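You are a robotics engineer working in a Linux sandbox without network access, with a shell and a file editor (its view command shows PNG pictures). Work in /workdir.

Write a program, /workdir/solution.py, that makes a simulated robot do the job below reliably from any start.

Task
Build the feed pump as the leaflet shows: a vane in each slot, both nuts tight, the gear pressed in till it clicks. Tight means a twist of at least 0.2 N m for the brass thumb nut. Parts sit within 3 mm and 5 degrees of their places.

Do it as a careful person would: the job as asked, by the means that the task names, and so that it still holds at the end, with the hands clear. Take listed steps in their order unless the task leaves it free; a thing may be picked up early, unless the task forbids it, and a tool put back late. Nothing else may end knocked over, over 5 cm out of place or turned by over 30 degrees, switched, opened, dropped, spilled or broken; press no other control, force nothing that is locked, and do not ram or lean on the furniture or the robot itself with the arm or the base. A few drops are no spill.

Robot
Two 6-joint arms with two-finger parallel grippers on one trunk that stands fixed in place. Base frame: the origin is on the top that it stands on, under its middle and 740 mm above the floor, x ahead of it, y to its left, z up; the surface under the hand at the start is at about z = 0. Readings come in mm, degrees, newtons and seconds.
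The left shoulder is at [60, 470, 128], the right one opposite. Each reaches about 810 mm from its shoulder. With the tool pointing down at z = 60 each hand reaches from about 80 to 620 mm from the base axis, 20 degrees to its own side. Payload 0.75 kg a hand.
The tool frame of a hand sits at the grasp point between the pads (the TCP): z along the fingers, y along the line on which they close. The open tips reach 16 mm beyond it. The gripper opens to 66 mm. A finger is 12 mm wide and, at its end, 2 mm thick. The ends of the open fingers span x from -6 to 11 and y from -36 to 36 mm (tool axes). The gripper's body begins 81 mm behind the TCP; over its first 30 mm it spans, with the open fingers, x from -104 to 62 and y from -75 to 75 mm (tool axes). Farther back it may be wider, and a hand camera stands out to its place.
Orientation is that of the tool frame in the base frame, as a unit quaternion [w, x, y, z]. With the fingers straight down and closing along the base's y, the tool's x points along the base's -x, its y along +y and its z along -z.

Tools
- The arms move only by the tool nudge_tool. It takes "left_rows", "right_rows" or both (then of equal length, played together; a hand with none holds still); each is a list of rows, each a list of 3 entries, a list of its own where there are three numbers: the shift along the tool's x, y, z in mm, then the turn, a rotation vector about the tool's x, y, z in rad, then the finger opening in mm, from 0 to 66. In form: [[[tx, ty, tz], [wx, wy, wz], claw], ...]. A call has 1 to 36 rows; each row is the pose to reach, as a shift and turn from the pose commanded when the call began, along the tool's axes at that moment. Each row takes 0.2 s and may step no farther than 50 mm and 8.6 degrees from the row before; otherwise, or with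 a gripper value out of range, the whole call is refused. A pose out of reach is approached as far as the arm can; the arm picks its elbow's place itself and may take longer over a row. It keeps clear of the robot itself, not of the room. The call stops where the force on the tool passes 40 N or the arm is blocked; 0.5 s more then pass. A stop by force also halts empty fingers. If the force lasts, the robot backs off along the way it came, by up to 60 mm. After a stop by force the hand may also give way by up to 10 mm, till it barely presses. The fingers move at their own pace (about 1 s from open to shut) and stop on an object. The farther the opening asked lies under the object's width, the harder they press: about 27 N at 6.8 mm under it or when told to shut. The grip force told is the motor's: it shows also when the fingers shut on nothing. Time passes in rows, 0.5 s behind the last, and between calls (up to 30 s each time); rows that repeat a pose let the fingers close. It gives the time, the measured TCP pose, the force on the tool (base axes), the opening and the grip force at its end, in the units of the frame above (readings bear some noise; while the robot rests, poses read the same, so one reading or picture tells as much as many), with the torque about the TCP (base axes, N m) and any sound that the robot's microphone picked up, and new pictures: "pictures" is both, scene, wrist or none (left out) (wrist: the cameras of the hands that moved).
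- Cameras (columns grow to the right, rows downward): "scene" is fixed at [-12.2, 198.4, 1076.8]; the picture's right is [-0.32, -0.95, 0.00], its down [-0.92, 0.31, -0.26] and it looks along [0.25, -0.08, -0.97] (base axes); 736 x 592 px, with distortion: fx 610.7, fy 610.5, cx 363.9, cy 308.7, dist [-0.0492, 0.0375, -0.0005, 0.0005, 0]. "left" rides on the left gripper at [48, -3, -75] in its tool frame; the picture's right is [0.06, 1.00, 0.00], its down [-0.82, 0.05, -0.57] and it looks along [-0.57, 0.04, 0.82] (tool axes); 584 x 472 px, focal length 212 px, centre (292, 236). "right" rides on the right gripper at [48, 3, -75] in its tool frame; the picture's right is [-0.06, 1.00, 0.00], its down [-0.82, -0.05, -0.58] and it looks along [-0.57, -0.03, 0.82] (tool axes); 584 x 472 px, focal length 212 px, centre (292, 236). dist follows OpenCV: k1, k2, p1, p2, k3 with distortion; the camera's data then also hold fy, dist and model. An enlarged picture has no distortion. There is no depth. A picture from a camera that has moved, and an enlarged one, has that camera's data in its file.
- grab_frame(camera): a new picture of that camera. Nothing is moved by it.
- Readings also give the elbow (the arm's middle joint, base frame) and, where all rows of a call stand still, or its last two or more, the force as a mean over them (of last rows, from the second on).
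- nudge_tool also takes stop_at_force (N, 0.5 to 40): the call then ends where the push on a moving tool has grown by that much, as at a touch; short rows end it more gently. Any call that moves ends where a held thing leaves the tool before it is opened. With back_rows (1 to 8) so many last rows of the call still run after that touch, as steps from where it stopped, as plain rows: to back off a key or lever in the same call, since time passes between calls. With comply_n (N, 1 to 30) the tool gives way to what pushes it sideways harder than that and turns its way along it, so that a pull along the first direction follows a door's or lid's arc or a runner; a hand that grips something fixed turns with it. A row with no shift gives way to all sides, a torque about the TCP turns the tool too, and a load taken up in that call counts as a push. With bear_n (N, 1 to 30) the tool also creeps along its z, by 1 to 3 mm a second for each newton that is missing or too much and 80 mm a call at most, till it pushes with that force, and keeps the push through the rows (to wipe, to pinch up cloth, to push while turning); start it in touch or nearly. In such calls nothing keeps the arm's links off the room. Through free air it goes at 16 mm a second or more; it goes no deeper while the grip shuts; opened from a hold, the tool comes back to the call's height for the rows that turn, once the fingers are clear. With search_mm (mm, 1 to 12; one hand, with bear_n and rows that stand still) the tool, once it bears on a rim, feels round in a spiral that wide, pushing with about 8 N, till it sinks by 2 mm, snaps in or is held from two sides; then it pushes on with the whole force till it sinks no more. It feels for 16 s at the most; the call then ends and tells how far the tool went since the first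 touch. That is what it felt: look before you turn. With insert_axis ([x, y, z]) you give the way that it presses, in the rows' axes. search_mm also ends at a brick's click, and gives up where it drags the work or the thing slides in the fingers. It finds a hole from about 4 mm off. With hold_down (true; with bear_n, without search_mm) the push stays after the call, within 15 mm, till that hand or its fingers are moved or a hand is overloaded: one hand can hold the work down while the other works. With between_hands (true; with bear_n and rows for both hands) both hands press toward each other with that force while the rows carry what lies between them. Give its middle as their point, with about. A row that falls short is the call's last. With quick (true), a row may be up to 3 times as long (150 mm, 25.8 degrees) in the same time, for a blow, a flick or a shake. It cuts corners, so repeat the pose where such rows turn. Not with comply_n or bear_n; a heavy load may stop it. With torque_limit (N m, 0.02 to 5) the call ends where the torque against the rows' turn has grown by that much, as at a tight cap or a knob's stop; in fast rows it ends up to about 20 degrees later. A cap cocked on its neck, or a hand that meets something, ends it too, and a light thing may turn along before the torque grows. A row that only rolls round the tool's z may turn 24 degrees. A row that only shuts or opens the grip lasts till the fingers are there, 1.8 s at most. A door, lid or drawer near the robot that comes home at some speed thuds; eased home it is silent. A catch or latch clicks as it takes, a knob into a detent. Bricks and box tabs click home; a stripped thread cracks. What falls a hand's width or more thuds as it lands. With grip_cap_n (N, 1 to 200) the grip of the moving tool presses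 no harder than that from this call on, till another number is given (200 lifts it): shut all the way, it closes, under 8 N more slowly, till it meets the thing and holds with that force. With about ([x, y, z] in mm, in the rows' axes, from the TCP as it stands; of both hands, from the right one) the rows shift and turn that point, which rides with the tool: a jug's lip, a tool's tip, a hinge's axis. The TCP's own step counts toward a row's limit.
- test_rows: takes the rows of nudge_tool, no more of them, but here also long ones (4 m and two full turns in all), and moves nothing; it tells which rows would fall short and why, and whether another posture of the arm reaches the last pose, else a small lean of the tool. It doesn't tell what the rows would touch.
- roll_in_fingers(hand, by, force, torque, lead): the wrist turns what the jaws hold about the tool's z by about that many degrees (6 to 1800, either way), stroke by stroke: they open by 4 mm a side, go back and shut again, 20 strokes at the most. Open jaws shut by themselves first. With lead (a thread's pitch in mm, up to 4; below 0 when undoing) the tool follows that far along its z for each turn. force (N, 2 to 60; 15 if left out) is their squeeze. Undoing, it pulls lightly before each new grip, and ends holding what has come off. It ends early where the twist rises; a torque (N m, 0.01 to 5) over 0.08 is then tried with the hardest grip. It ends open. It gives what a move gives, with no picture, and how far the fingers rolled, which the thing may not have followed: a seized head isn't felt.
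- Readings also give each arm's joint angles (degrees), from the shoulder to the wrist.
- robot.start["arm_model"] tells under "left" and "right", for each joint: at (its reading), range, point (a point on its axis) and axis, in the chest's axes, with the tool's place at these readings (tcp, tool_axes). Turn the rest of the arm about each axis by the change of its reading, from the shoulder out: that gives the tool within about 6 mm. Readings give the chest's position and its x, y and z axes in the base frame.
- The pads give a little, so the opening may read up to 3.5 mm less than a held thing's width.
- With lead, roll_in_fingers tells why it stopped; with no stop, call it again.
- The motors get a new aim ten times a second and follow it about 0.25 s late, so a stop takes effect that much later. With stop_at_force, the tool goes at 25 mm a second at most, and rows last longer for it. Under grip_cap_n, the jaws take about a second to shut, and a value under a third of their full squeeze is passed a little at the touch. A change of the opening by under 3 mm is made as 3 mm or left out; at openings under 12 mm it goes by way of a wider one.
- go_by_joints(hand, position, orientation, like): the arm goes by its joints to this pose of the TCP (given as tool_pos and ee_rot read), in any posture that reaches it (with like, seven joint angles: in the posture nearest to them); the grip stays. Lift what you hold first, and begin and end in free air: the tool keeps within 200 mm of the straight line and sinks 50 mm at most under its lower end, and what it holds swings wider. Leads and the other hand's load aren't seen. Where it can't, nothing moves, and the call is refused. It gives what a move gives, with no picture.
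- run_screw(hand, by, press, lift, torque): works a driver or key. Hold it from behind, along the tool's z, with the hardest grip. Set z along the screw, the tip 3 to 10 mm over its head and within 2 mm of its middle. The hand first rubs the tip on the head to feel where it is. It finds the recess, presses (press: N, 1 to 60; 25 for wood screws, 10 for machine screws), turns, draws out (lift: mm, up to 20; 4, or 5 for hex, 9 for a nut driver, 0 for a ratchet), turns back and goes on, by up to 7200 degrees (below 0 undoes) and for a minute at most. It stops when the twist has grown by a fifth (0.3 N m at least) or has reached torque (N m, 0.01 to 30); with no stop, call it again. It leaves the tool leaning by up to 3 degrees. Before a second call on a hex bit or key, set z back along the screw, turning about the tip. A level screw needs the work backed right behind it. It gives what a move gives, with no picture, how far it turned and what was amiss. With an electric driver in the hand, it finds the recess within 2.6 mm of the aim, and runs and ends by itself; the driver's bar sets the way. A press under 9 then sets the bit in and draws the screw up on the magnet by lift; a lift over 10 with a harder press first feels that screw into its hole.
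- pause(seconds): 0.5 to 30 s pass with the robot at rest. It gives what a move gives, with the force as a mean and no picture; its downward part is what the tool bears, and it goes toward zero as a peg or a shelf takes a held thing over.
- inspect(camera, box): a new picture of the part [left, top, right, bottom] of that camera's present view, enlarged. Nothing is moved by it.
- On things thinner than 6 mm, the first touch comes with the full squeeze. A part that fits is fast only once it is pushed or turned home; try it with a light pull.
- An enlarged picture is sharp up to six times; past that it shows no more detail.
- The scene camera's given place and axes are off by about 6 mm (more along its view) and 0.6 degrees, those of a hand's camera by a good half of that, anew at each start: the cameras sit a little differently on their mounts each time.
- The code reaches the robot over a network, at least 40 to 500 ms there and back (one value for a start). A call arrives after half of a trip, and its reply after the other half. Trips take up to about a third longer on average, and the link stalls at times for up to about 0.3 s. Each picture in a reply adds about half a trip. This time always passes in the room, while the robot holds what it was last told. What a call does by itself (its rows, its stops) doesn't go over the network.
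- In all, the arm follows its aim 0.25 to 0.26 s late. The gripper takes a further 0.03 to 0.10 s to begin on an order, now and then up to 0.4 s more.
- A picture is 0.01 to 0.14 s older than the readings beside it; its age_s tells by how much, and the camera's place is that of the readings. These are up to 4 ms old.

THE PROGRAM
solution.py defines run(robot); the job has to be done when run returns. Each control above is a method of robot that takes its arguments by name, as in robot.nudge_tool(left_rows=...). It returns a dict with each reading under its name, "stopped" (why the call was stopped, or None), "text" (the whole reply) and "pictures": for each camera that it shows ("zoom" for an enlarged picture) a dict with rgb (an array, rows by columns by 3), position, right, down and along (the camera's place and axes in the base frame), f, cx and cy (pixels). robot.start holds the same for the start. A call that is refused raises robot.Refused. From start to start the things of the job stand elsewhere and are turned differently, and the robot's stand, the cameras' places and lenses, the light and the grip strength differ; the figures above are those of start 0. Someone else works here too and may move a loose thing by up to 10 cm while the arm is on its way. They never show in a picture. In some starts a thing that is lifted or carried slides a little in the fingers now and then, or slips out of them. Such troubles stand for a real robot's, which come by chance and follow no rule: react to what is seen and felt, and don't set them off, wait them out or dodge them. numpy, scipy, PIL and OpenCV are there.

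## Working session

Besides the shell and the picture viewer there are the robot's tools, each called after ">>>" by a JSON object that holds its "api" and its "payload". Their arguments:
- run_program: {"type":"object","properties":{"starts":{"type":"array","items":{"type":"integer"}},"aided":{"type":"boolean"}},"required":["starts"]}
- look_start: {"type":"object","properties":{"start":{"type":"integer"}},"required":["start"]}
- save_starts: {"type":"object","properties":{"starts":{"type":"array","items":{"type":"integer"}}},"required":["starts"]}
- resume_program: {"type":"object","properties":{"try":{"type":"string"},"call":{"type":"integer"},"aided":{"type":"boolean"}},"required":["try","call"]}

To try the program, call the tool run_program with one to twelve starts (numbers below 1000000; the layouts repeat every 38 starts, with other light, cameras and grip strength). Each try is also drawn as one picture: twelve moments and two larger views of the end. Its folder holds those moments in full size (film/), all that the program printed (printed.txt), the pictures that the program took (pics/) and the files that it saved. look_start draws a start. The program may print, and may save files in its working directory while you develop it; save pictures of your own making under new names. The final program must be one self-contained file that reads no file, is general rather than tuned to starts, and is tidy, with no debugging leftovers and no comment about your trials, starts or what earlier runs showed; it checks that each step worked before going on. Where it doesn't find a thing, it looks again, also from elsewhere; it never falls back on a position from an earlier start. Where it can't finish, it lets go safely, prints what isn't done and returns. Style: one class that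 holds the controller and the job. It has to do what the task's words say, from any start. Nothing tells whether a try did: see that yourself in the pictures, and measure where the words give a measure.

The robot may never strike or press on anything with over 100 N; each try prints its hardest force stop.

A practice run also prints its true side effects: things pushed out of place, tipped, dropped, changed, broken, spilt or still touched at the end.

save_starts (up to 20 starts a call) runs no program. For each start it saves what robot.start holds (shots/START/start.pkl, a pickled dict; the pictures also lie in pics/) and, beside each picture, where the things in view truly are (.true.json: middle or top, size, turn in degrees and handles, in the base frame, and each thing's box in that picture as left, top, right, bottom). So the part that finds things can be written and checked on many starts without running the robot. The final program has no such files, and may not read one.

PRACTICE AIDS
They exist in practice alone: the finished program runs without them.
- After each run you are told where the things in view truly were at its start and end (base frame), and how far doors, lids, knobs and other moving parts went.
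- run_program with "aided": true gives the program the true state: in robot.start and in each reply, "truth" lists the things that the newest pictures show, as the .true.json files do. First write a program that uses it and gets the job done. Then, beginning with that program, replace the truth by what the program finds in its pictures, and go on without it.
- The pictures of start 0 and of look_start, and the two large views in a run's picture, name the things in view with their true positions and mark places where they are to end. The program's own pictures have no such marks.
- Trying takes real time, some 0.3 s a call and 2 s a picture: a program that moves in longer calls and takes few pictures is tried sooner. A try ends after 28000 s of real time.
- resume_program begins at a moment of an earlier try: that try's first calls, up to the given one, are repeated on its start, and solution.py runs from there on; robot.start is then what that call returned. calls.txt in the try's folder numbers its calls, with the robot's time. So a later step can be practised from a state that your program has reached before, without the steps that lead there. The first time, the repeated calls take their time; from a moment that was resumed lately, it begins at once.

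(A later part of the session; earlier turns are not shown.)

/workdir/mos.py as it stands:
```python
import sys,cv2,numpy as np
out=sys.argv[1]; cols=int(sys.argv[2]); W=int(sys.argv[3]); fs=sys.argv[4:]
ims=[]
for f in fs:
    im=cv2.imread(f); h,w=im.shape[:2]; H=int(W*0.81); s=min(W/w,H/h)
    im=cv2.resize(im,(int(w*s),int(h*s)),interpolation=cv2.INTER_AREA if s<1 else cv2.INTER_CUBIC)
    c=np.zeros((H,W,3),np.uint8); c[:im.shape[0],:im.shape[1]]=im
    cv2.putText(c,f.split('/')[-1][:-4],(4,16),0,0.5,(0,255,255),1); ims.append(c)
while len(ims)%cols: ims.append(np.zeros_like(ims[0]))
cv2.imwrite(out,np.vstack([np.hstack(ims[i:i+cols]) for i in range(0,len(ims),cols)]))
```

>>> {"api": "run_program", "payload": {"starts": [220,231,232,233,234,235,236,237,238,239,240,241]}}

```text
start 220: the program ran to its end; ended at 956 s after 559 calls; force stops 0; side effects: none; picture: runs/054_start220/film.png
truly, at the start (base frame, mm): feed pump block middle [300.0, 50.0, 41.0], turned -90.0 degrees; bronze wear plate middle [454.0, 262.0, 15.0], turned -103.0 degrees; pump liner middle [286.0, 343.0, 10.0], turned 110.0 degrees; pump rotor middle [121.0, 43.0, 20.0], turned -89.0 degrees; pump vane middle [262.0, 168.0, 10.0], turned -57.0 degrees; pump vane middle [222.0, 85.0, 10.0], turned 169.0 degrees; pump vane middle [122.0, -43.0, 10.0], turned -64.0 degrees; pump vane middle [424.0, 98.0, 10.0], turned -61.0 degrees; pump cover middle [207.0, 197.0, 5.0], turned -88.0 degrees; brass thumb nut middle [160.0, -44.0, 8.0], turned -151.0 degrees; brass thumb nut middle [406.0, -252.0, 8.0], turned -81.0 degrees; drive gear middle [388.0, -19.0, 21.0], turned 2.0 degrees; shaft rack middle [370.0, -150.0, 13.0], turned -90.0 degrees; vane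 rack middle [290.0, -150.0, 6.0], turned -90.0 degrees; plate rest middle [454.0, 262.0, 6.0], turned -103.0 degrees; leaflet middle [594.0, -66.0, 133.0], turned -100.0 degrees
truly, at the end (base frame, mm): feed pump block middle [300.0, 50.0, 41.0], turned -90.0 degrees; bronze wear plate middle [300.0, 50.0, 35.0], turned -90.0 degrees; pump liner middle [300.0, 50.0, 47.0], turned 90.0 degrees; pump vane middle [300.0, 38.0, 47.0], turned -91.0 degrees; pump vane middle [315.0, 53.0, 47.0], turned 180.0 degrees; pump vane middle [300.0, 68.0, 47.0], turned -90.0 degrees; pump cover middle [300.0, 50.0, 62.0], turned -91.0 degrees; brass thumb nut middle [300.0, 13.0, 74.0], turned -178.0 degrees; brass thumb nut middle [300.0, 87.0, 74.0], turned -116.0 degrees; drive gear middle [300.0, 53.0, 64.0], turned -4.0 degrees; scrap tray middle [275.0, -565.0, 13.0], turned -90.0 degrees; vane rack middle [290.0, -150.0, 6.0], turned -90.0 degrees; shaft rack middle [370.0, -150.0, 13.0], turned -90.0 degrees
The pump is built.

start 231: the program ran to its end; ended at 1501 s after 836 calls; force stops 0; side effects: none; picture: runs/054_start231/film.png
truly, at the start (base frame, mm): feed pump block middle [250.0, 150.0, 41.0], turned -90.0 degrees; bronze wear plate middle [290.0, 357.0, 15.0], turned -81.0 degrees; pump liner middle [356.0, 125.0, 10.0], turned 28.0 degrees; pump rotor middle [164.0, 111.0, 20.0], turned -139.0 degrees; pump vane middle [137.0, 49.0, 10.0], turned 5.0 degrees; pump vane middle [110.0, 22.0, 10.0], turned 79.0 degrees; pump vane middle [347.0, 306.0, 10.0], turned 31.0 degrees; pump vane middle [102.0, -124.0, 10.0], turned 134.0 degrees; pump cover middle [163.0, 351.0, 5.0], turned 118.0 degrees; brass thumb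 nut middle [165.0, 240.0, 8.0], turned -41.0 degrees; brass thumb nut middle [417.0, -98.0, 8.0], turned 34.0 degrees; drive gear middle [70.0, 86.0, 21.0], turned 17.0 degrees; leaflet middle [519.0, -650.0, 133.0], turned -90.0 degrees; scrap tray middle [225.0, -465.0, 13.0], turned -90.0 degrees; sooty nozzle middle [225.0, -650.0, 121.0], turned -90.0 degrees; plate rest middle [290.0, 357.0, 6.0], turned -81.0 degrees
truly, at the end (base frame, mm): feed pump block middle [261.0, 139.0, 41.0], turned -81.0 degrees; bronze wear plate middle [260.0, 139.0, 35.0], turned -81.0 degrees; pump liner middle [260.0, 139.0, 47.0], turned -81.0 degrees; pump vane middle [262.0, 127.0, 47.0], turned -82.0 degrees; pump cover middle [261.0, 138.0, 62.0], turned -81.0 degrees; brass thumb nut middle [255.0, 175.0, 74.0], turned -51.0 degrees; brass thumb nut middle [267.0, 102.0, 74.0], turned -33.0 degrees; drive gear middle [260.0, 142.0, 64.0], turned 50.0 degrees; sooty nozzle middle [225.0, -650.0, 121.0], turned -90.0 degrees; scrap tray middle [225.0, -465.0, 13.0], turned -90.0 degrees; leaflet middle [519.0, -650.0, 133.0], turned -90.0 degrees; plate rest middle [290.0, 357.0, 6.0], turned -82.0 degrees
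Setback: the cover does not go in
Setback: the cover does not go in
The pump is built.

start 232: the program ran to its end; ended at 1394 s after 846 calls; force stops 0; side effects: none; picture: runs/054_start232/film.png
truly, at the start (base frame, mm): feed pump block middle [321.0, 263.0, 41.0], turned 170.0 degrees; bronze wear plate middle [380.0, 401.0, 15.0], turned -62.0 degrees; pump liner middle [261.0, 395.0, 10.0], turned 172.0 degrees; pump rotor middle [425.0, 123.0, 20.0], turned -117.0 degrees; pump vane middle [329.0, -98.0, 10.0], turned -70.0 degrees; pump vane middle [226.0, -85.0, 10.0], turned 164.0 degrees; pump vane middle [461.0, -1.0, 10.0], turned -92.0 degrees; pump vane middle [102.0, 224.0, 10.0], turned 34.0 degrees; pump cover middle [203.0, 133.0, 5.0], turned -31.0 degrees; brass thumb nut middle [303.0, 165.0, 8.0], turned -13.0 degrees; brass thumb nut middle [343.0, 115.0, 8.0], turned 43.0 degrees; drive gear middle [402.0, -152.0, 21.0], turned -22.0 degrees; vane rack middle [290.0, 0.0, 6.0], turned -90.0 degrees; shaft rack middle [370.0, 0.0, 13.0], turned -90.0 degrees; plate rest middle [380.0, 401.0, 6.0], turned -62.0 degrees; leaflet middle [615.0, 198.0, 133.0], turned -96.0 degrees
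truly, at the end (base frame, mm): feed pump block middle [321.0, 263.0, 41.0], turned 170.0 degrees; bronze wear plate middle [321.0, 263.0, 35.0], turned -9.0 degrees; pump liner middle [321.0, 263.0, 47.0], turned 171.0 degrees; pump rotor middle [322.0, 263.0, 51.0], turned 170.0 degrees; pump vane middle [329.0, -98.0, 10.0], turned -70.0 degrees; pump vane middle [226.0, -85.0, 10.0], turned 164.0 degrees; pump vane middle [461.0, -1.0, 10.0], turned -92.0 degrees; pump vane middle [102.0, 224.0, 10.0], turned 34.0 degrees; pump cover middle [203.0, 133.0, 5.0], turned -31.0 degrees; brass thumb nut middle [303.0, 165.0, 8.0], turned -13.0 degrees; brass thumb nut middle [343.0, 115.0, 8.0], turned 43.0 degrees; drive gear middle [402.0, -152.0, 21.0], turned -22.0 degrees; sooty nozzle middle [275.0, -600.0, 121.0], turned -90.0 degrees; scrap tray middle [275.0, -415.0, 13.0], turned -90.0 degrees; leaflet middle [569.0, -600.0, 133.0], turned -90.0 degrees; plate rest middle [380.0, 401.0, 6.0], turned -62.0 degrees
Setback: the rotor is not where it was
Setback: the fingers did not get hold of the rotor
Setback: the rotor does not go in
Setback: the rotor is not in its seat
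Setback: the fingers did not get hold of the rotor
Setback: the fingers did not get hold of the rotor
Setback: the rotor is not where it was
Giving up, as it went wrong too often. Not done: fit a rotor, fit a vane, fit a vane, fit a vane, fit a vane, fit a cover, fit a nut, fit a nut, fit a gear

start 233: the program ran to its end; ended at 1312 s after 758 calls; force stops 0; side effects: none; picture: runs/054_start233/film.png
truly, at the start (base frame, mm): feed pump block middle [300.0, 171.0, 41.0], turned -92.0 degrees; bronze wear plate middle [411.0, 383.0, 15.0], turned -110.0 degrees; pump liner middle [121.0, 266.0, 10.0], turned 131.0 degrees; pump rotor middle [407.0, 179.0, 20.0], turned -34.0 degrees; pump vane middle [339.0, -192.0, 10.0], turned -140.0 degrees; pump vane middle [299.0, -105.0, 3.0], turned 80.0 degrees; pump vane middle [446.0, 127.0, 10.0], turned 58.0 degrees; pump vane middle [231.0, 99.0, 10.0], turned -102.0 degrees; pump cover middle [84.0, 155.0, 5.0], turned -164.0 degrees; brass thumb nut middle [79.0, 37.0, 8.0], turned 142.0 degrees; brass thumb nut middle [197.0, 45.0, 8.0], turned -130.0 degrees; drive gear middle [187.0, 147.0, 21.0], turned 77.0 degrees; scrap tray middle [275.0, -465.0, 13.0], turned -90.0 degrees; leaflet middle [569.0, -650.0, 133.0], turned -90.0 degrees; plate rest middle [411.0, 383.0, 6.0], turned -110.0 degrees
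truly, at the end (base frame, mm): feed pump block middle [300.0, 171.0, 41.0], turned -93.0 degrees; bronze wear plate middle [300.0, 170.0, 35.0], turned -93.0 degrees; pump liner middle [299.0, 170.0, 47.0], turned 87.0 degrees; pump rotor middle [300.0, 174.0, 37.0], turned -4.0 degrees; pump vane middle [285.0, 174.0, 47.0], turned 176.0 degrees; pump vane middle [301.0, 188.0, 47.0], turned 87.0 degrees; pump vane middle [300.0, 158.0, 47.0], turned -93.0 degrees; pump cover middle [300.0, 171.0, 62.0], turned -93.0 degrees; brass thumb nut middle [302.0, 208.0, 74.0], turned 19.0 degrees; brass thumb nut middle [298.0, 134.0, 74.0], turned -157.0 degrees; drive gear middle [300.0, 174.0, 64.0], turned 72.0 degrees; sooty nozzle middle [275.0, -650.0, 121.0], turned -90.0 degrees; scrap tray middle [275.0, -465.0, 13.0], turned -90.0 degrees; plate rest middle [411.0, 383.0, 6.0], turned -110.0 degrees; leaflet middle [569.0, -650.0, 133.0], turned -90.0 degrees; new nozzle middle [275.0, -800.0, 27.0], turned -90.0 degrees
Setback: the liner is not where it was
The pump is built.

start 234: the program ran to its end; ended at 1161 s after 647 calls; force stops 0; side effects: none; picture: runs/054_start234/film.png
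truly, at the start (base frame, mm): feed pump block middle [295.0, 111.0, 41.0], turned 180.0 degrees; bronze wear plate middle [454.0, 214.0, 15.0], turned -99.0 degrees; pump liner middle [79.0, 106.0, 10.0], turned 78.0 degrees; pump rotor middle [268.0, -325.0, 20.0], turned 71.0 degrees; pump vane middle [420.0, 52.0, 10.0], turned -75.0 degrees; pump vane middle [285.0, 23.0, 10.0], turned 19.0 degrees; pump vane middle [47.0, -131.0, 10.0], turned -98.0 degrees; pump vane middle [161.0, -81.0, 10.0], turned 98.0 degrees; pump cover middle [244.0, 243.0, 5.0], turned -93.0 degrees; brass thumb nut middle [326.0, -2.0, 8.0], turned -144.0 degrees; brass thumb nut middle [119.0, -59.0, 8.0], turned 123.0 degrees; drive gear middle [469.0, 105.0, 21.0], turned 169.0 degrees; shaft rack middle [370.0, -150.0, 13.0], turned -90.0 degrees; vane rack middle [290.0, -150.0, 6.0], turned -90.0 degrees; plate rest middle [454.0, 214.0, 6.0], turned -99.0 degrees; leaflet middle [624.0, 36.0, 133.0], turned -91.0 degrees
truly, at the end (base frame, mm): feed pump block middle [295.0, 111.0, 41.0], turned 180.0 degrees; bronze wear plate middle [296.0, 111.0, 35.0], turned 179.0 degrees; pump liner middle [295.0, 110.0, 47.0], turned 0.0 degrees; pump vane middle [298.0, 125.0, 47.0], turned -91.0 degrees; pump vane middle [298.0, 95.0, 47.0], turned -92.0 degrees; pump cover middle [296.0, 111.0, 62.0], turned 180.0 degrees; brass thumb nut middle [258.0, 111.0, 74.0], turned -173.0 degrees; brass thumb nut middle [332.0, 111.0, 74.0], turned -179.0 degrees; drive gear middle [298.0, 111.0, 64.0], turned -132.0 degrees; scrap tray middle [275.0, -565.0, 13.0], turned -90.0 degrees; vane rack middle [290.0, -150.0, 6.0], turned -90.0 degrees; shaft rack middle [370.0, -150.0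, 13.0], turned -90.0 degrees
The pump is built.

start 235: the program ran to its end; ended at 1225 s after 710 calls; force stops 0; side effects: none; picture: runs/054_start235/film.png
truly, at the start (base frame, mm): feed pump block middle [190.0, 48.0, 41.0], turned 177.0 degrees; bronze wear plate middle [372.0, 298.0, 15.0], turned -117.0 degrees; pump liner middle [260.0, 158.0, 10.0], turned 1.0 degrees; pump rotor middle [159.0, -123.0, 20.0], turned 41.0 degrees; pump vane middle [422.0, -134.0, 10.0], turned 67.0 degrees; pump vane middle [432.0, 22.0, 10.0], turned -62.0 degrees; pump vane middle [315.0, -26.0, 10.0], turned -92.0 degrees; pump cover middle [247.0, 337.0, 5.0], turned 43.0 degrees; brass thumb nut middle [118.0, 173.0, 8.0], turned 58.0 degrees; brass thumb nut middle [433.0, -259.0, 8.0], turned -14.0 degrees; drive gear middle [227.0, -139.0, 21.0], turned 71.0 degrees; shaft rack middle [370.0, -150.0, 13.0], turned -90.0 degrees; vane rack middle [290.0, -150.0, 6.0], turned -90.0 degrees; plate rest middle [372.0, 298.0, 6.0], turned -117.0 degrees; leaflet middle [589.0, 43.0, 133.0], turned -95.0 degrees
truly, at the end (base frame, mm): feed pump block middle [190.0, 47.0, 41.0], turned 176.0 degrees; bronze wear plate middle [190.0, 47.0, 35.0], turned 176.0 degrees; pump liner middle [191.0, 47.0, 47.0], turned -4.0 degrees; pump vane middle [207.0, 46.0, 47.0], turned -5.0 degrees; pump vane middle [191.0, 32.0, 47.0], turned -93.0 degrees; pump cover middle [191.0, 47.0, 62.0], turned 176.0 degrees; brass thumb nut middle [227.0, 44.0, 74.0], turned 4.0 degrees; brass thumb nut middle [153.0, 50.0, 74.0], turned 23.0 degrees; drive gear middle [193.0, 47.0, 64.0], turned 37.0 degrees; scrap tray middle [275.0, -565.0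, 13.0], turned -90.0 degrees; sooty nozzle middle [275.0, -750.0, 121.0], turned -90.0 degrees; vane rack middle [290.0, -150.0, 6.0], turned -90.0 degrees; shaft rack middle [370.0, -150.0, 13.0], turned -90.0 degrees; plate rest middle [372.0, 298.0, 6.0], turned -117.0 degrees
The pump is built.

start 236: the program ran to its end; ended at 1218 s after 716 calls; force stops 0; side effects: none; picture: runs/054_start236/film.png
truly, at the start (base frame, mm): feed pump block middle [317.0, -42.0, 41.0], turned -91.0 degrees; bronze wear plate middle [425.0, 56.0, 15.0], turned -89.0 degrees; pump liner middle [282.0, 161.0, 10.0], turned 118.0 degrees; pump rotor middle [176.0, 17.0, 20.0], turned 180.0 degrees; pump vane middle [244.0, -42.0, 10.0], turned 143.0 degrees; pump vane middle [141.0, -320.0, 10.0], turned 147.0 degrees; pump vane middle [191.0, -58.0, 10.0], turned -146.0 degrees; pump vane middle [220.0, -192.0, 10.0], turned 18.0 degrees; pump cover middle [122.0, 214.0, 5.0], turned -154.0 degrees; brass thumb nut middle [119.0, 74.0, 8.0], turned -148.0 degrees; brass thumb nut middle [383.0, -152.0, 8.0], turned -89.0 degrees; drive gear middle [320.0, -380.0, 21.0], turned 23.0 degrees; plate rest middle [425.0, 56.0, 6.0], turned -89.0 degrees; shaft rack middle [370.0, -250.0, 13.0], turned -90.0 degrees; vane rack middle [290.0, -250.0, 6.0], turned -90.0 degrees; leaflet middle [614.0, -121.0, 133.0], turned -97.0 degrees
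truly, at the end (base frame, mm): feed pump block middle [317.0, -41.0, 41.0], turned -91.0 degrees; bronze wear plate middle [318.0, -42.0, 35.0], turned -91.0 degrees; pump liner middle [317.0, -41.0, 47.0], turned -91.0 degrees; pump vane middle [333.0, -39.0, 47.0], turned -1.0 degrees; pump cover middle [318.0, -41.0, 62.0], turned -91.0 degrees; brass thumb nut middle [318.0, -4.0, 74.0], turned -165.0 degrees; brass thumb nut middle [317.0, -78.0, 74.0], turned -104.0 degrees; drive gear middle [318.0, -38.0, 64.0], turned 51.0 degrees; vane rack middle [290.0, -250.0, 6.0], turned -90.0 degrees; shaft rack middle [370.0, -250.0, 13.0], turned -90.0 degrees; scrap tray middle [275.0, -665.0, 13.0], turned -90.0 degrees
The pump is built.

start 237: the program ran to its end; ended at 1374 s after 664 calls; force stops 0; side effects: none; picture: runs/054_start237/film.png
truly, at the start (base frame, mm): feed pump block middle [258.0, 495.0, 41.0], turned 38.0 degrees; bronze wear plate middle [411.0, 447.0, 15.0], turned -64.0 degrees; pump liner middle [62.0, 280.0, 10.0], turned 79.0 degrees; pump rotor middle [416.0, -63.0, 20.0], turned 26.0 degrees; pump vane middle [310.0, 222.0, 10.0], turned -90.0 degrees; pump vane middle [225.0, -87.0, 10.0], turned -120.0 degrees; pump vane middle [407.0, 203.0, 10.0], turned -54.0 degrees; pump vane middle [198.0, 144.0, 10.0], turned -9.0 degrees; pump cover middle [216.0, 289.0, 5.0], turned 51.0 degrees; brass thumb nut middle [66.0, 77.0, 8.0], turned 138.0 degrees; brass thumb nut middle [390.0, 353.0, 8.0], turned -38.0 degrees; drive gear middle [459.0, 61.0, 21.0], turned -56.0 degrees; leaflet middle [569.0, -550.0, 133.0], turned -90.0 degrees; scrap tray middle [275.0, -365.0, 13.0], turned -90.0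 degrees; new nozzle middle [275.0, -700.0, 27.0], turned -90.0 degrees; plate rest middle [411.0, 447.0, 6.0], turned -64.0 degrees
truly, at the end (base frame, mm): feed pump block middle [258.0, 495.0, 41.0], turned 38.0 degrees; bronze wear plate middle [258.0, 495.0, 35.0], turned 38.0 degrees; pump liner middle [258.0, 495.0, 47.0], turned -142.0 degrees; pump rotor middle [256.0, 493.0, 37.0], turned 38.0 degrees; pump vane middle [244.0, 484.0, 47.0], turned 39.0 degrees; pump vane middle [269.0, 502.0, 47.0], turned 38.0 degrees; pump cover middle [258.0, 495.0, 62.0], turned 38.0 degrees; brass thumb nut middle [229.0, 472.0, 74.0], turned 118.0 degrees; brass thumb nut middle [287.0, 518.0, 74.0], turned -43.0 degrees; drive gear middle [256.0, 493.0, 64.0], turned -9.0 degrees; sooty nozzle middle [275.0, -550.0, 121.0], turned -90.0 degrees; scrap tray middle [275.0, -365.0, 13.0], turned -90.0 degrees; leaflet middle [569.0, -550.0, 133.0], turned -90.0 degrees; plate rest middle [411.0, 447.0, 6.0], turned -64.0 degrees; new nozzle middle [275.0, -700.0, 27.0], turned -90.0 degrees
Setback: the rotor is not where it was
The pump is built.

start 238: the program ran to its end; ended at 1392 s after 717 calls; force stops 0; side effects: none; picture: runs/054_start238/film.png
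truly, at the start (base frame, mm): feed pump block middle [287.0, -30.0, 41.0], turned 106.0 degrees; bronze wear plate middle [402.0, 172.0, 15.0], turned -91.0 degrees; pump liner middle [295.0, 170.0, 10.0], turned -67.0 degrees; pump rotor middle [126.0, -33.0, 20.0], turned 148.0 degrees; pump vane middle [422.0, -230.0, 10.0], turned 6.0 degrees; pump vane middle [399.0, -57.0, 10.0], turned 156.0 degrees; pump vane middle [206.0, -134.0, 10.0], turned 146.0 degrees; pump vane middle [164.0, -270.0, 10.0], turned -82.0 degrees; pump cover middle [67.0, 182.0, 5.0], turned -26.0 degrees; brass thumb nut middle [203.0, 115.0, 8.0], turned -18.0 degrees; brass thumb nut middle [281.0, -415.0, 8.0], turned -19.0 degrees; drive gear middle [417.0, 52.0, 21.0], turned 69.0 degrees; shaft rack middle [370.0, -250.0, 13.0], turned -90.0 degrees; plate rest middle [402.0, 172.0, 6.0], turned -91.0 degrees; vane rack middle [290.0, -250.0, 6.0], turned -90.0 degrees; leaflet middle [603.0, -48.0, 133.0], turned -103.0 degrees
truly, at the end (base frame, mm): feed pump block middle [287.0, -29.0, 41.0], turned 105.0 degrees; bronze wear plate middle [288.0, -30.0, 35.0], turned 105.0 degrees; pump liner middle [287.0, -30.0, 47.0], turned -75.0 degrees; pump vane middle [273.0, -37.0, 47.0], turned -164.0 degrees; pump vane middle [303.0, -28.0, 47.0], turned -164.0 degrees; pump cover middle [287.0, -30.0, 62.0], turned 105.0 degrees; brass thumb nut middle [278.0, 6.0, 74.0], turned -63.0 degrees; brass thumb nut middle [297.0, -65.0, 74.0], turned 27.0 degrees; drive gear middle [288.0, -32.0, 64.0], turned 30.0 degrees; vane rack middle [290.0, -250.0, 6.0], turned -90.0 degrees; shaft rack middle [370.0, -250.0, 13.0], turned -90.0 degrees; scrap tray middle [275.0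, -665.0, 13.0], turned -90.0 degrees
The pump is built.

start 239: the program ran to its end; ended at 1031 s after 568 calls; force stops 0; side effects: none; picture: runs/054_start239/film.png
truly, at the start (base frame, mm): feed pump block middle [319.0, 36.0, 41.0], turned -81.0 degrees; bronze wear plate middle [304.0, 255.0, 15.0], turned -109.0 degrees; pump liner middle [152.0, 22.0, 10.0], turned -68.0 degrees; pump rotor middle [467.0, -203.0, 20.0], turned 20.0 degrees; pump vane middle [167.0, -131.0, 10.0], turned 105.0 degrees; pump vane middle [437.0, -70.0, 10.0], turned 52.0 degrees; pump vane middle [392.0, -27.0, 10.0], turned 53.0 degrees; pump vane middle [226.0, -216.0, 10.0], turned 37.0 degrees; pump cover middle [117.0, 238.0, 5.0], turned 109.0 degrees; brass thumb nut middle [202.0, 141.0, 8.0], turned 111.0 degrees; brass thumb nut middle [57.0, -86.0, 8.0], turned -130.0 degrees; drive gear middle [388.0, -327.0, 21.0], turned -177.0 degrees; plate rest middle [304.0, 255.0, 6.0], turned -109.0 degrees; vane rack middle [290.0, -150.0, 6.0], turned -90.0 degrees; shaft rack middle [370.0, -150.0, 13.0], turned -90.0 degrees; leaflet middle [594.0, 58.0, 133.0], turned -92.0 degrees
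truly, at the end (base frame, mm): feed pump block middle [319.0, 37.0, 41.0], turned -81.0 degrees; bronze wear plate middle [319.0, 36.0, 35.0], turned -82.0 degrees; pump liner middle [319.0, 37.0, 47.0], turned -82.0 degrees; pump rotor middle [318.0, 39.0, 37.0], turned 10.0 degrees; pump vane middle [316.0, 54.0, 47.0], turned 99.0 degrees; pump vane middle [334.0, 42.0, 47.0], turned -170.0 degrees; pump cover middle [319.0, 36.0, 62.0], turned -81.0 degrees; brass thumb nut middle [313.0, 73.0, 74.0], turned 90.0 degrees; brass thumb nut middle [324.0, 0.0, 74.0], turned -174.0 degrees; drive gear middle [318.0, 39.0, 64.0], turned -141.0 degrees; scrap tray middle [275.0, -565.0, 13.0], turned -90.0 degrees; vane rack middle [290.0, -150.0, 6.0], turned -90.0 degrees; shaft rack middle [370.0, -150.0, 13.0], turned -90.0 degrees
The pump is built.

start 240: the program ran to its end; ended at 1178 s after 667 calls; force stops 0; side effects: none; picture: runs/054_start240/film.png
truly, at the start (base frame, mm): feed pump block middle [301.0, 25.0, 41.0], turned -84.0 degrees; bronze wear plate middle [402.0, 268.0, 15.0], turned -69.0 degrees; pump liner middle [117.0, 131.0, 10.0], turned -180.0 degrees; pump rotor middle [194.0, -187.0, 20.0], turned 172.0 degrees; pump vane middle [400.0, -36.0, 10.0], turned -33.0 degrees; pump vane middle [421.0, 57.0, 10.0], turned -145.0 degrees; pump vane middle [347.0, 130.0, 10.0], turned -1.0 degrees; pump vane middle [221.0, 20.0, 10.0], turned 42.0 degrees; pump cover middle [266.0, 314.0, 5.0], turned 74.0 degrees; brass thumb nut middle [292.0, 226.0, 8.0], turned 108.0 degrees; brass thumb nut middle [366.0, -287.0, 8.0], turned -112.0 degrees; drive gear middle [442.0, -263.0, 21.0], turned 179.0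 degrees; shaft rack middle [370.0, -150.0, 13.0], turned -90.0 degrees; vane rack middle [290.0, -150.0, 6.0], turned -90.0 degrees; plate rest middle [402.0, 268.0, 6.0], turned -69.0 degrees; leaflet middle [588.0, 47.0, 133.0], turned -85.0 degrees
truly, at the end (base frame, mm): feed pump block middle [301.0, 25.0, 41.0], turned -85.0 degrees; bronze wear plate middle [301.0, 25.0, 35.0], turned -85.0 degrees; pump liner middle [301.0, 26.0, 47.0], turned 95.0 degrees; pump vane middle [283.0, 26.0, 47.0], turned 7.0 degrees; pump vane middle [317.0, 30.0, 47.0], turned 6.0 degrees; pump vane middle [302.0, 14.0, 47.0], turned -82.0 degrees; pump cover middle [301.0, 25.0, 62.0], turned -85.0 degrees; brass thumb nut middle [298.0, 62.0, 74.0], turned 59.0 degrees; brass thumb nut middle [305.0, -11.0, 74.0], turned -103.0 degrees; drive gear middle [301.0, 28.0, 64.0], turned -153.0 degrees; scrap tray middle [275.0, -565.0, 13.0], turned -90.0 degrees; sooty nozzle middle [275.0, -750.0, 121.0], turned -90.0 degrees; vane rack middle [290.0, -150.0, 6.0], turned -90.0 degrees; shaft rack middle [370.0, -150.0, 13.0], turned -90.0 degrees
Setback: the liner is not where it was
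Setback: the liner slipped out
Setback: the cover slipped out
The pump is built.

start 241: the program ran to its end; ended at 1899 s after 995 calls; force stops 0; side effects: none; picture: runs/054_start241/film.png
truly, at the start (base frame, mm): feed pump block middle [167.0, 220.0, 41.0], turned 164.0 degrees; bronze wear plate middle [428.0, 87.0, 15.0], turned -84.0 degrees; pump liner middle [186.0, -51.0, 10.0], turned -23.0 degrees; pump rotor middle [197.0, -275.0, 20.0], turned -104.0 degrees; pump vane middle [272.0, -351.0, 10.0], turned 92.0 degrees; pump vane middle [276.0, -85.0, 10.0], turned -108.0 degrees; pump vane middle [327.0, -77.0, 10.0], turned 77.0 degrees; pump vane middle [380.0, -75.0, 10.0], turned 101.0 degrees; pump cover middle [238.0, 83.0, 5.0], turned -135.0 degrees; brass thumb nut middle [275.0, -25.0, 8.0], turned 112.0 degrees; brass thumb nut middle [319.0, -120.0, 8.0], turned -142.0 degrees; drive gear middle [88.0, -75.0, 21.0], turned -53.0 degrees; plate rest middle [428.0, 87.0, 6.0], turned -84.0 degrees; shaft rack middle [370.0, -250.0, 13.0], turned -90.0 degrees; vane rack middle [290.0, -250.0, 6.0], turned -90.0 degrees; leaflet middle [622.0, -55.0, 133.0], turned -91.0 degrees
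truly, at the end (base frame, mm): feed pump block middle [169.0, 220.0, 41.0], turned 163.0 degrees; bronze wear plate middle [169.0, 219.0, 35.0], turned 164.0 degrees; pump liner middle [168.0, 220.0, 47.0], turned -17.0 degrees; pump vane middle [158.0, 222.0, 47.0], turned 166.0 degrees; pump vane middle [168.0, 203.0, 47.0], turned -108.0 degrees; pump vane middle [176.0, 233.0, 47.0], turned -104.0 degrees; pump cover middle [169.0, 219.0, 62.0], turned 163.0 degrees; brass thumb nut middle [133.0, 230.0, 74.0], turned 68.0 degrees; brass thumb nut middle [204.0, 209.0, 74.0], turned -169.0 degrees; drive gear middle [172.0, 219.0, 64.0], turned -23.0 degrees; vane rack middle [290.0, -250.0, 6.0], turned -90.0 degrees; shaft rack middle [370.0, -250.0, 13.0], turned -90.0 degrees; scrap tray middle [275.0, -665.0, 13.0], turned -90.0 degrees; sooty nozzle middle [275.0, -850.0, 121.0], turned -90.0 degrees
Setback: the rotor slipped out
Setback: the rotor slipped out
Setback: the rotor slipped out
Setback: the vane slipped out
The pump is built.
```

```bash
cd /workdir; grep -n -E "plate|RESULT" runs/054_start232/log.txt | cut -c1-210 | head -40
```

```text
2:[6 t10 r6] finds l #1 ['liner 0.73 a0.78', 'plate 0.68 a0.95']
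5:[8 t10 r8]   ident plate -> plate #3 ['plate 0.68/0.64', 'plate 0.57/0.52', 'cover 0.51/0.36'] seen 0.96 [378. 386.  13.]
6:[8 t10 r8]   enter plate True new [ 0.    0.    0.88 -0.8  -0.52  0.  ]
12:[12 t15 r12]   ident cover -> cover #8 ['cover 0.73/0.67', 'cover 0.61/0.53', 'plate 0.50/0.44'] seen 0.89 [206. 128.   1.]
36:[27 t37 r31] sight l plate True #26 score 0.74 seen 1.00 inn [ 0.35  0.18  2.77 -0.27  0.45  0.03] at [386.9 391.8  12.1 -63.6]
67:[65 t95 r80] RESULT layout 4 err 7.4 11.2 POSE block [321.0, 263.0, 41.0] 179 tilt 0 red [array([0.12, 0.12, 0.13]), array([0.14, 0.14, 0.14])]
69:[65 t95 r80] STEP fit_part plate
70:[65 t95 r80] PLAN plate left cost 0.2 pick 0.1 lean 0 open 66 from [388. 394.  12.] direct 0.1s
75:[76 t127 r98] sight l plate True #55 score 0.79 seen 1.00 inn [-0.83  0.42  1.16  0.24  0.1   0.07] at [387.8 393.8  12.1 -63.6]
76:[78 t130 r99] sight l plate True #56 score 0.82 seen 1.00 inn [ 1.19 -0.22  0.23  0.18 -0.35  0.08] at [387.7 394.1  12.1 -63.5]
81:[86 t141 r105] held plate True #57 score 0.77 ref change [ 0.36  0.01  0.23 -0.43 -0.09 -0.21] w 55.6
83:[91 t150 r112] held plate True #59 score 0.79/0.79/0.79/0.80/0.53/0.35  change [-0.01 -0.01  0.02  0.25  0.04  0.02] w 55.6
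88:[99 t160 r119] DIP plate True [ 0.66  0.58 -5.78] r 346 l out -0.89
91:[109 t173 r128] sight l plate True #63 score 0.80 seen 0.79 inn [ 0.03 -0.68  0.68 -0.07  0.11 -0.02] at [ 0.2 -0.5 32.  -0. ]
92:[109 t173 r128] seated plate True
103:[125 t197 r143] sight l plate True #67 score 0.69 seen 0.74 inn [-0.18  0.48  0.65 -0.09  0.16  0.05] at [ 0.1 -0.5 32.   0. ]
106:[128 t201 r146] sight l plate True #70 score 0.81 seen 0.43 inn [-0.24  0.08  0.73  0.4   0.31  0.1 ] at [ 0.1 -0.4 32.1 -0. ]
108:[130 t203 r148] sight l plate True #72 score 0.80 seen 0.46 inn [ 0.06 -0.06  0.89  0.26  0.19  0.09] at [ 0.2 -0.5 32.1 -0. ]
114:[144 t223 r163] sight l plate True #74 score 0.47 seen 0.26 inn [-0.16 -0.2  -0.58  0.38  0.37 -0.27] at [ 0.2 -0.5 32.1 -0. ]
```

```bash
cd /workdir && grep -n -E "block" runs/054_start232/log.txt | cut -c1-210 | head -8; ls runs/054_start232/pics | head -30 | xargs
```

```text
9:[10 t15 r11] finds l #6 ['block 0.65 a0.83', 'cover 0.64 a1.00']
10:[11 t15 r12]   ident block -> block #7 ['block 0.60/0.52'] seen 1.00 [324. 255.  -2.]
11:[11 t15 r12]   enter block True new [ 0.    0.   -2.47  0.64  0.78 -0.  ]
30:[23 t30 r25] sight l block True #20 score 0.66 seen 1.00 inn [-0.11  0.76 -0.08  0.29  0.   -0.17] at [323.8 253.9  -0.  -11.2]
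33:[25 t33 r28] sight l block True #23 score 0.64 seen 1.00 inn [ 0.31 -0.54  0.98 -0.23  0.23  0.  ] at [323.7 253.6  -0.  -11.4]
67:[65 t95 r80] RESULT layout 4 err 7.4 11.2 POSE block [321.0, 263.0, 41.0] 179 tilt 0 red [array([0.12, 0.12, 0.13]), array([0.14, 0.14, 0.14])]
71:[68 t104 r84] sight l block True #51 score 0.68 seen 1.00 inn [-0.54  1.38  0.67  0.5   0.19  0.06] at [325.7 256.3  -0.  -11.2]
72:[70 t110 r87] sight l block True #52 score 0.50 seen 0.99 inn [-0.5   0.53  0.19  0.06  0.35  0.03] at [325.8 256.4  -0.  -11.1]
000_left.json 000_left.png 000_right.json 000_right.png 000_scene.json 000_scene.png 006_zoom.json 006_zoom.png 007_zoom.json 007_zoom.png 008_zoom.json 008_zoom.png 010_zoom.json 010_zoom.png 012_zoom.json 012_zoom.png 013_zoom.json 013_zoom.png 015_zoom.json 015_zoom.png 016_zoom.json 016_zoom.png 018_zoom.json 018_zoom.png 021_zoom.json 021_zoom.png 022_zoom.json 022_zoom.png 023_zoom.json 023_zoom.png
```

```bash
cd /workdir && python mos.py /tmp/m.png 3 520 runs/054_start232/f006_* runs/054_start232/f007_* runs/054_start232/f020_* runs/054_start232/f051_* runs/054_start232/f052_* runs/054_start232/f053_*
```

```text
(no output)
```

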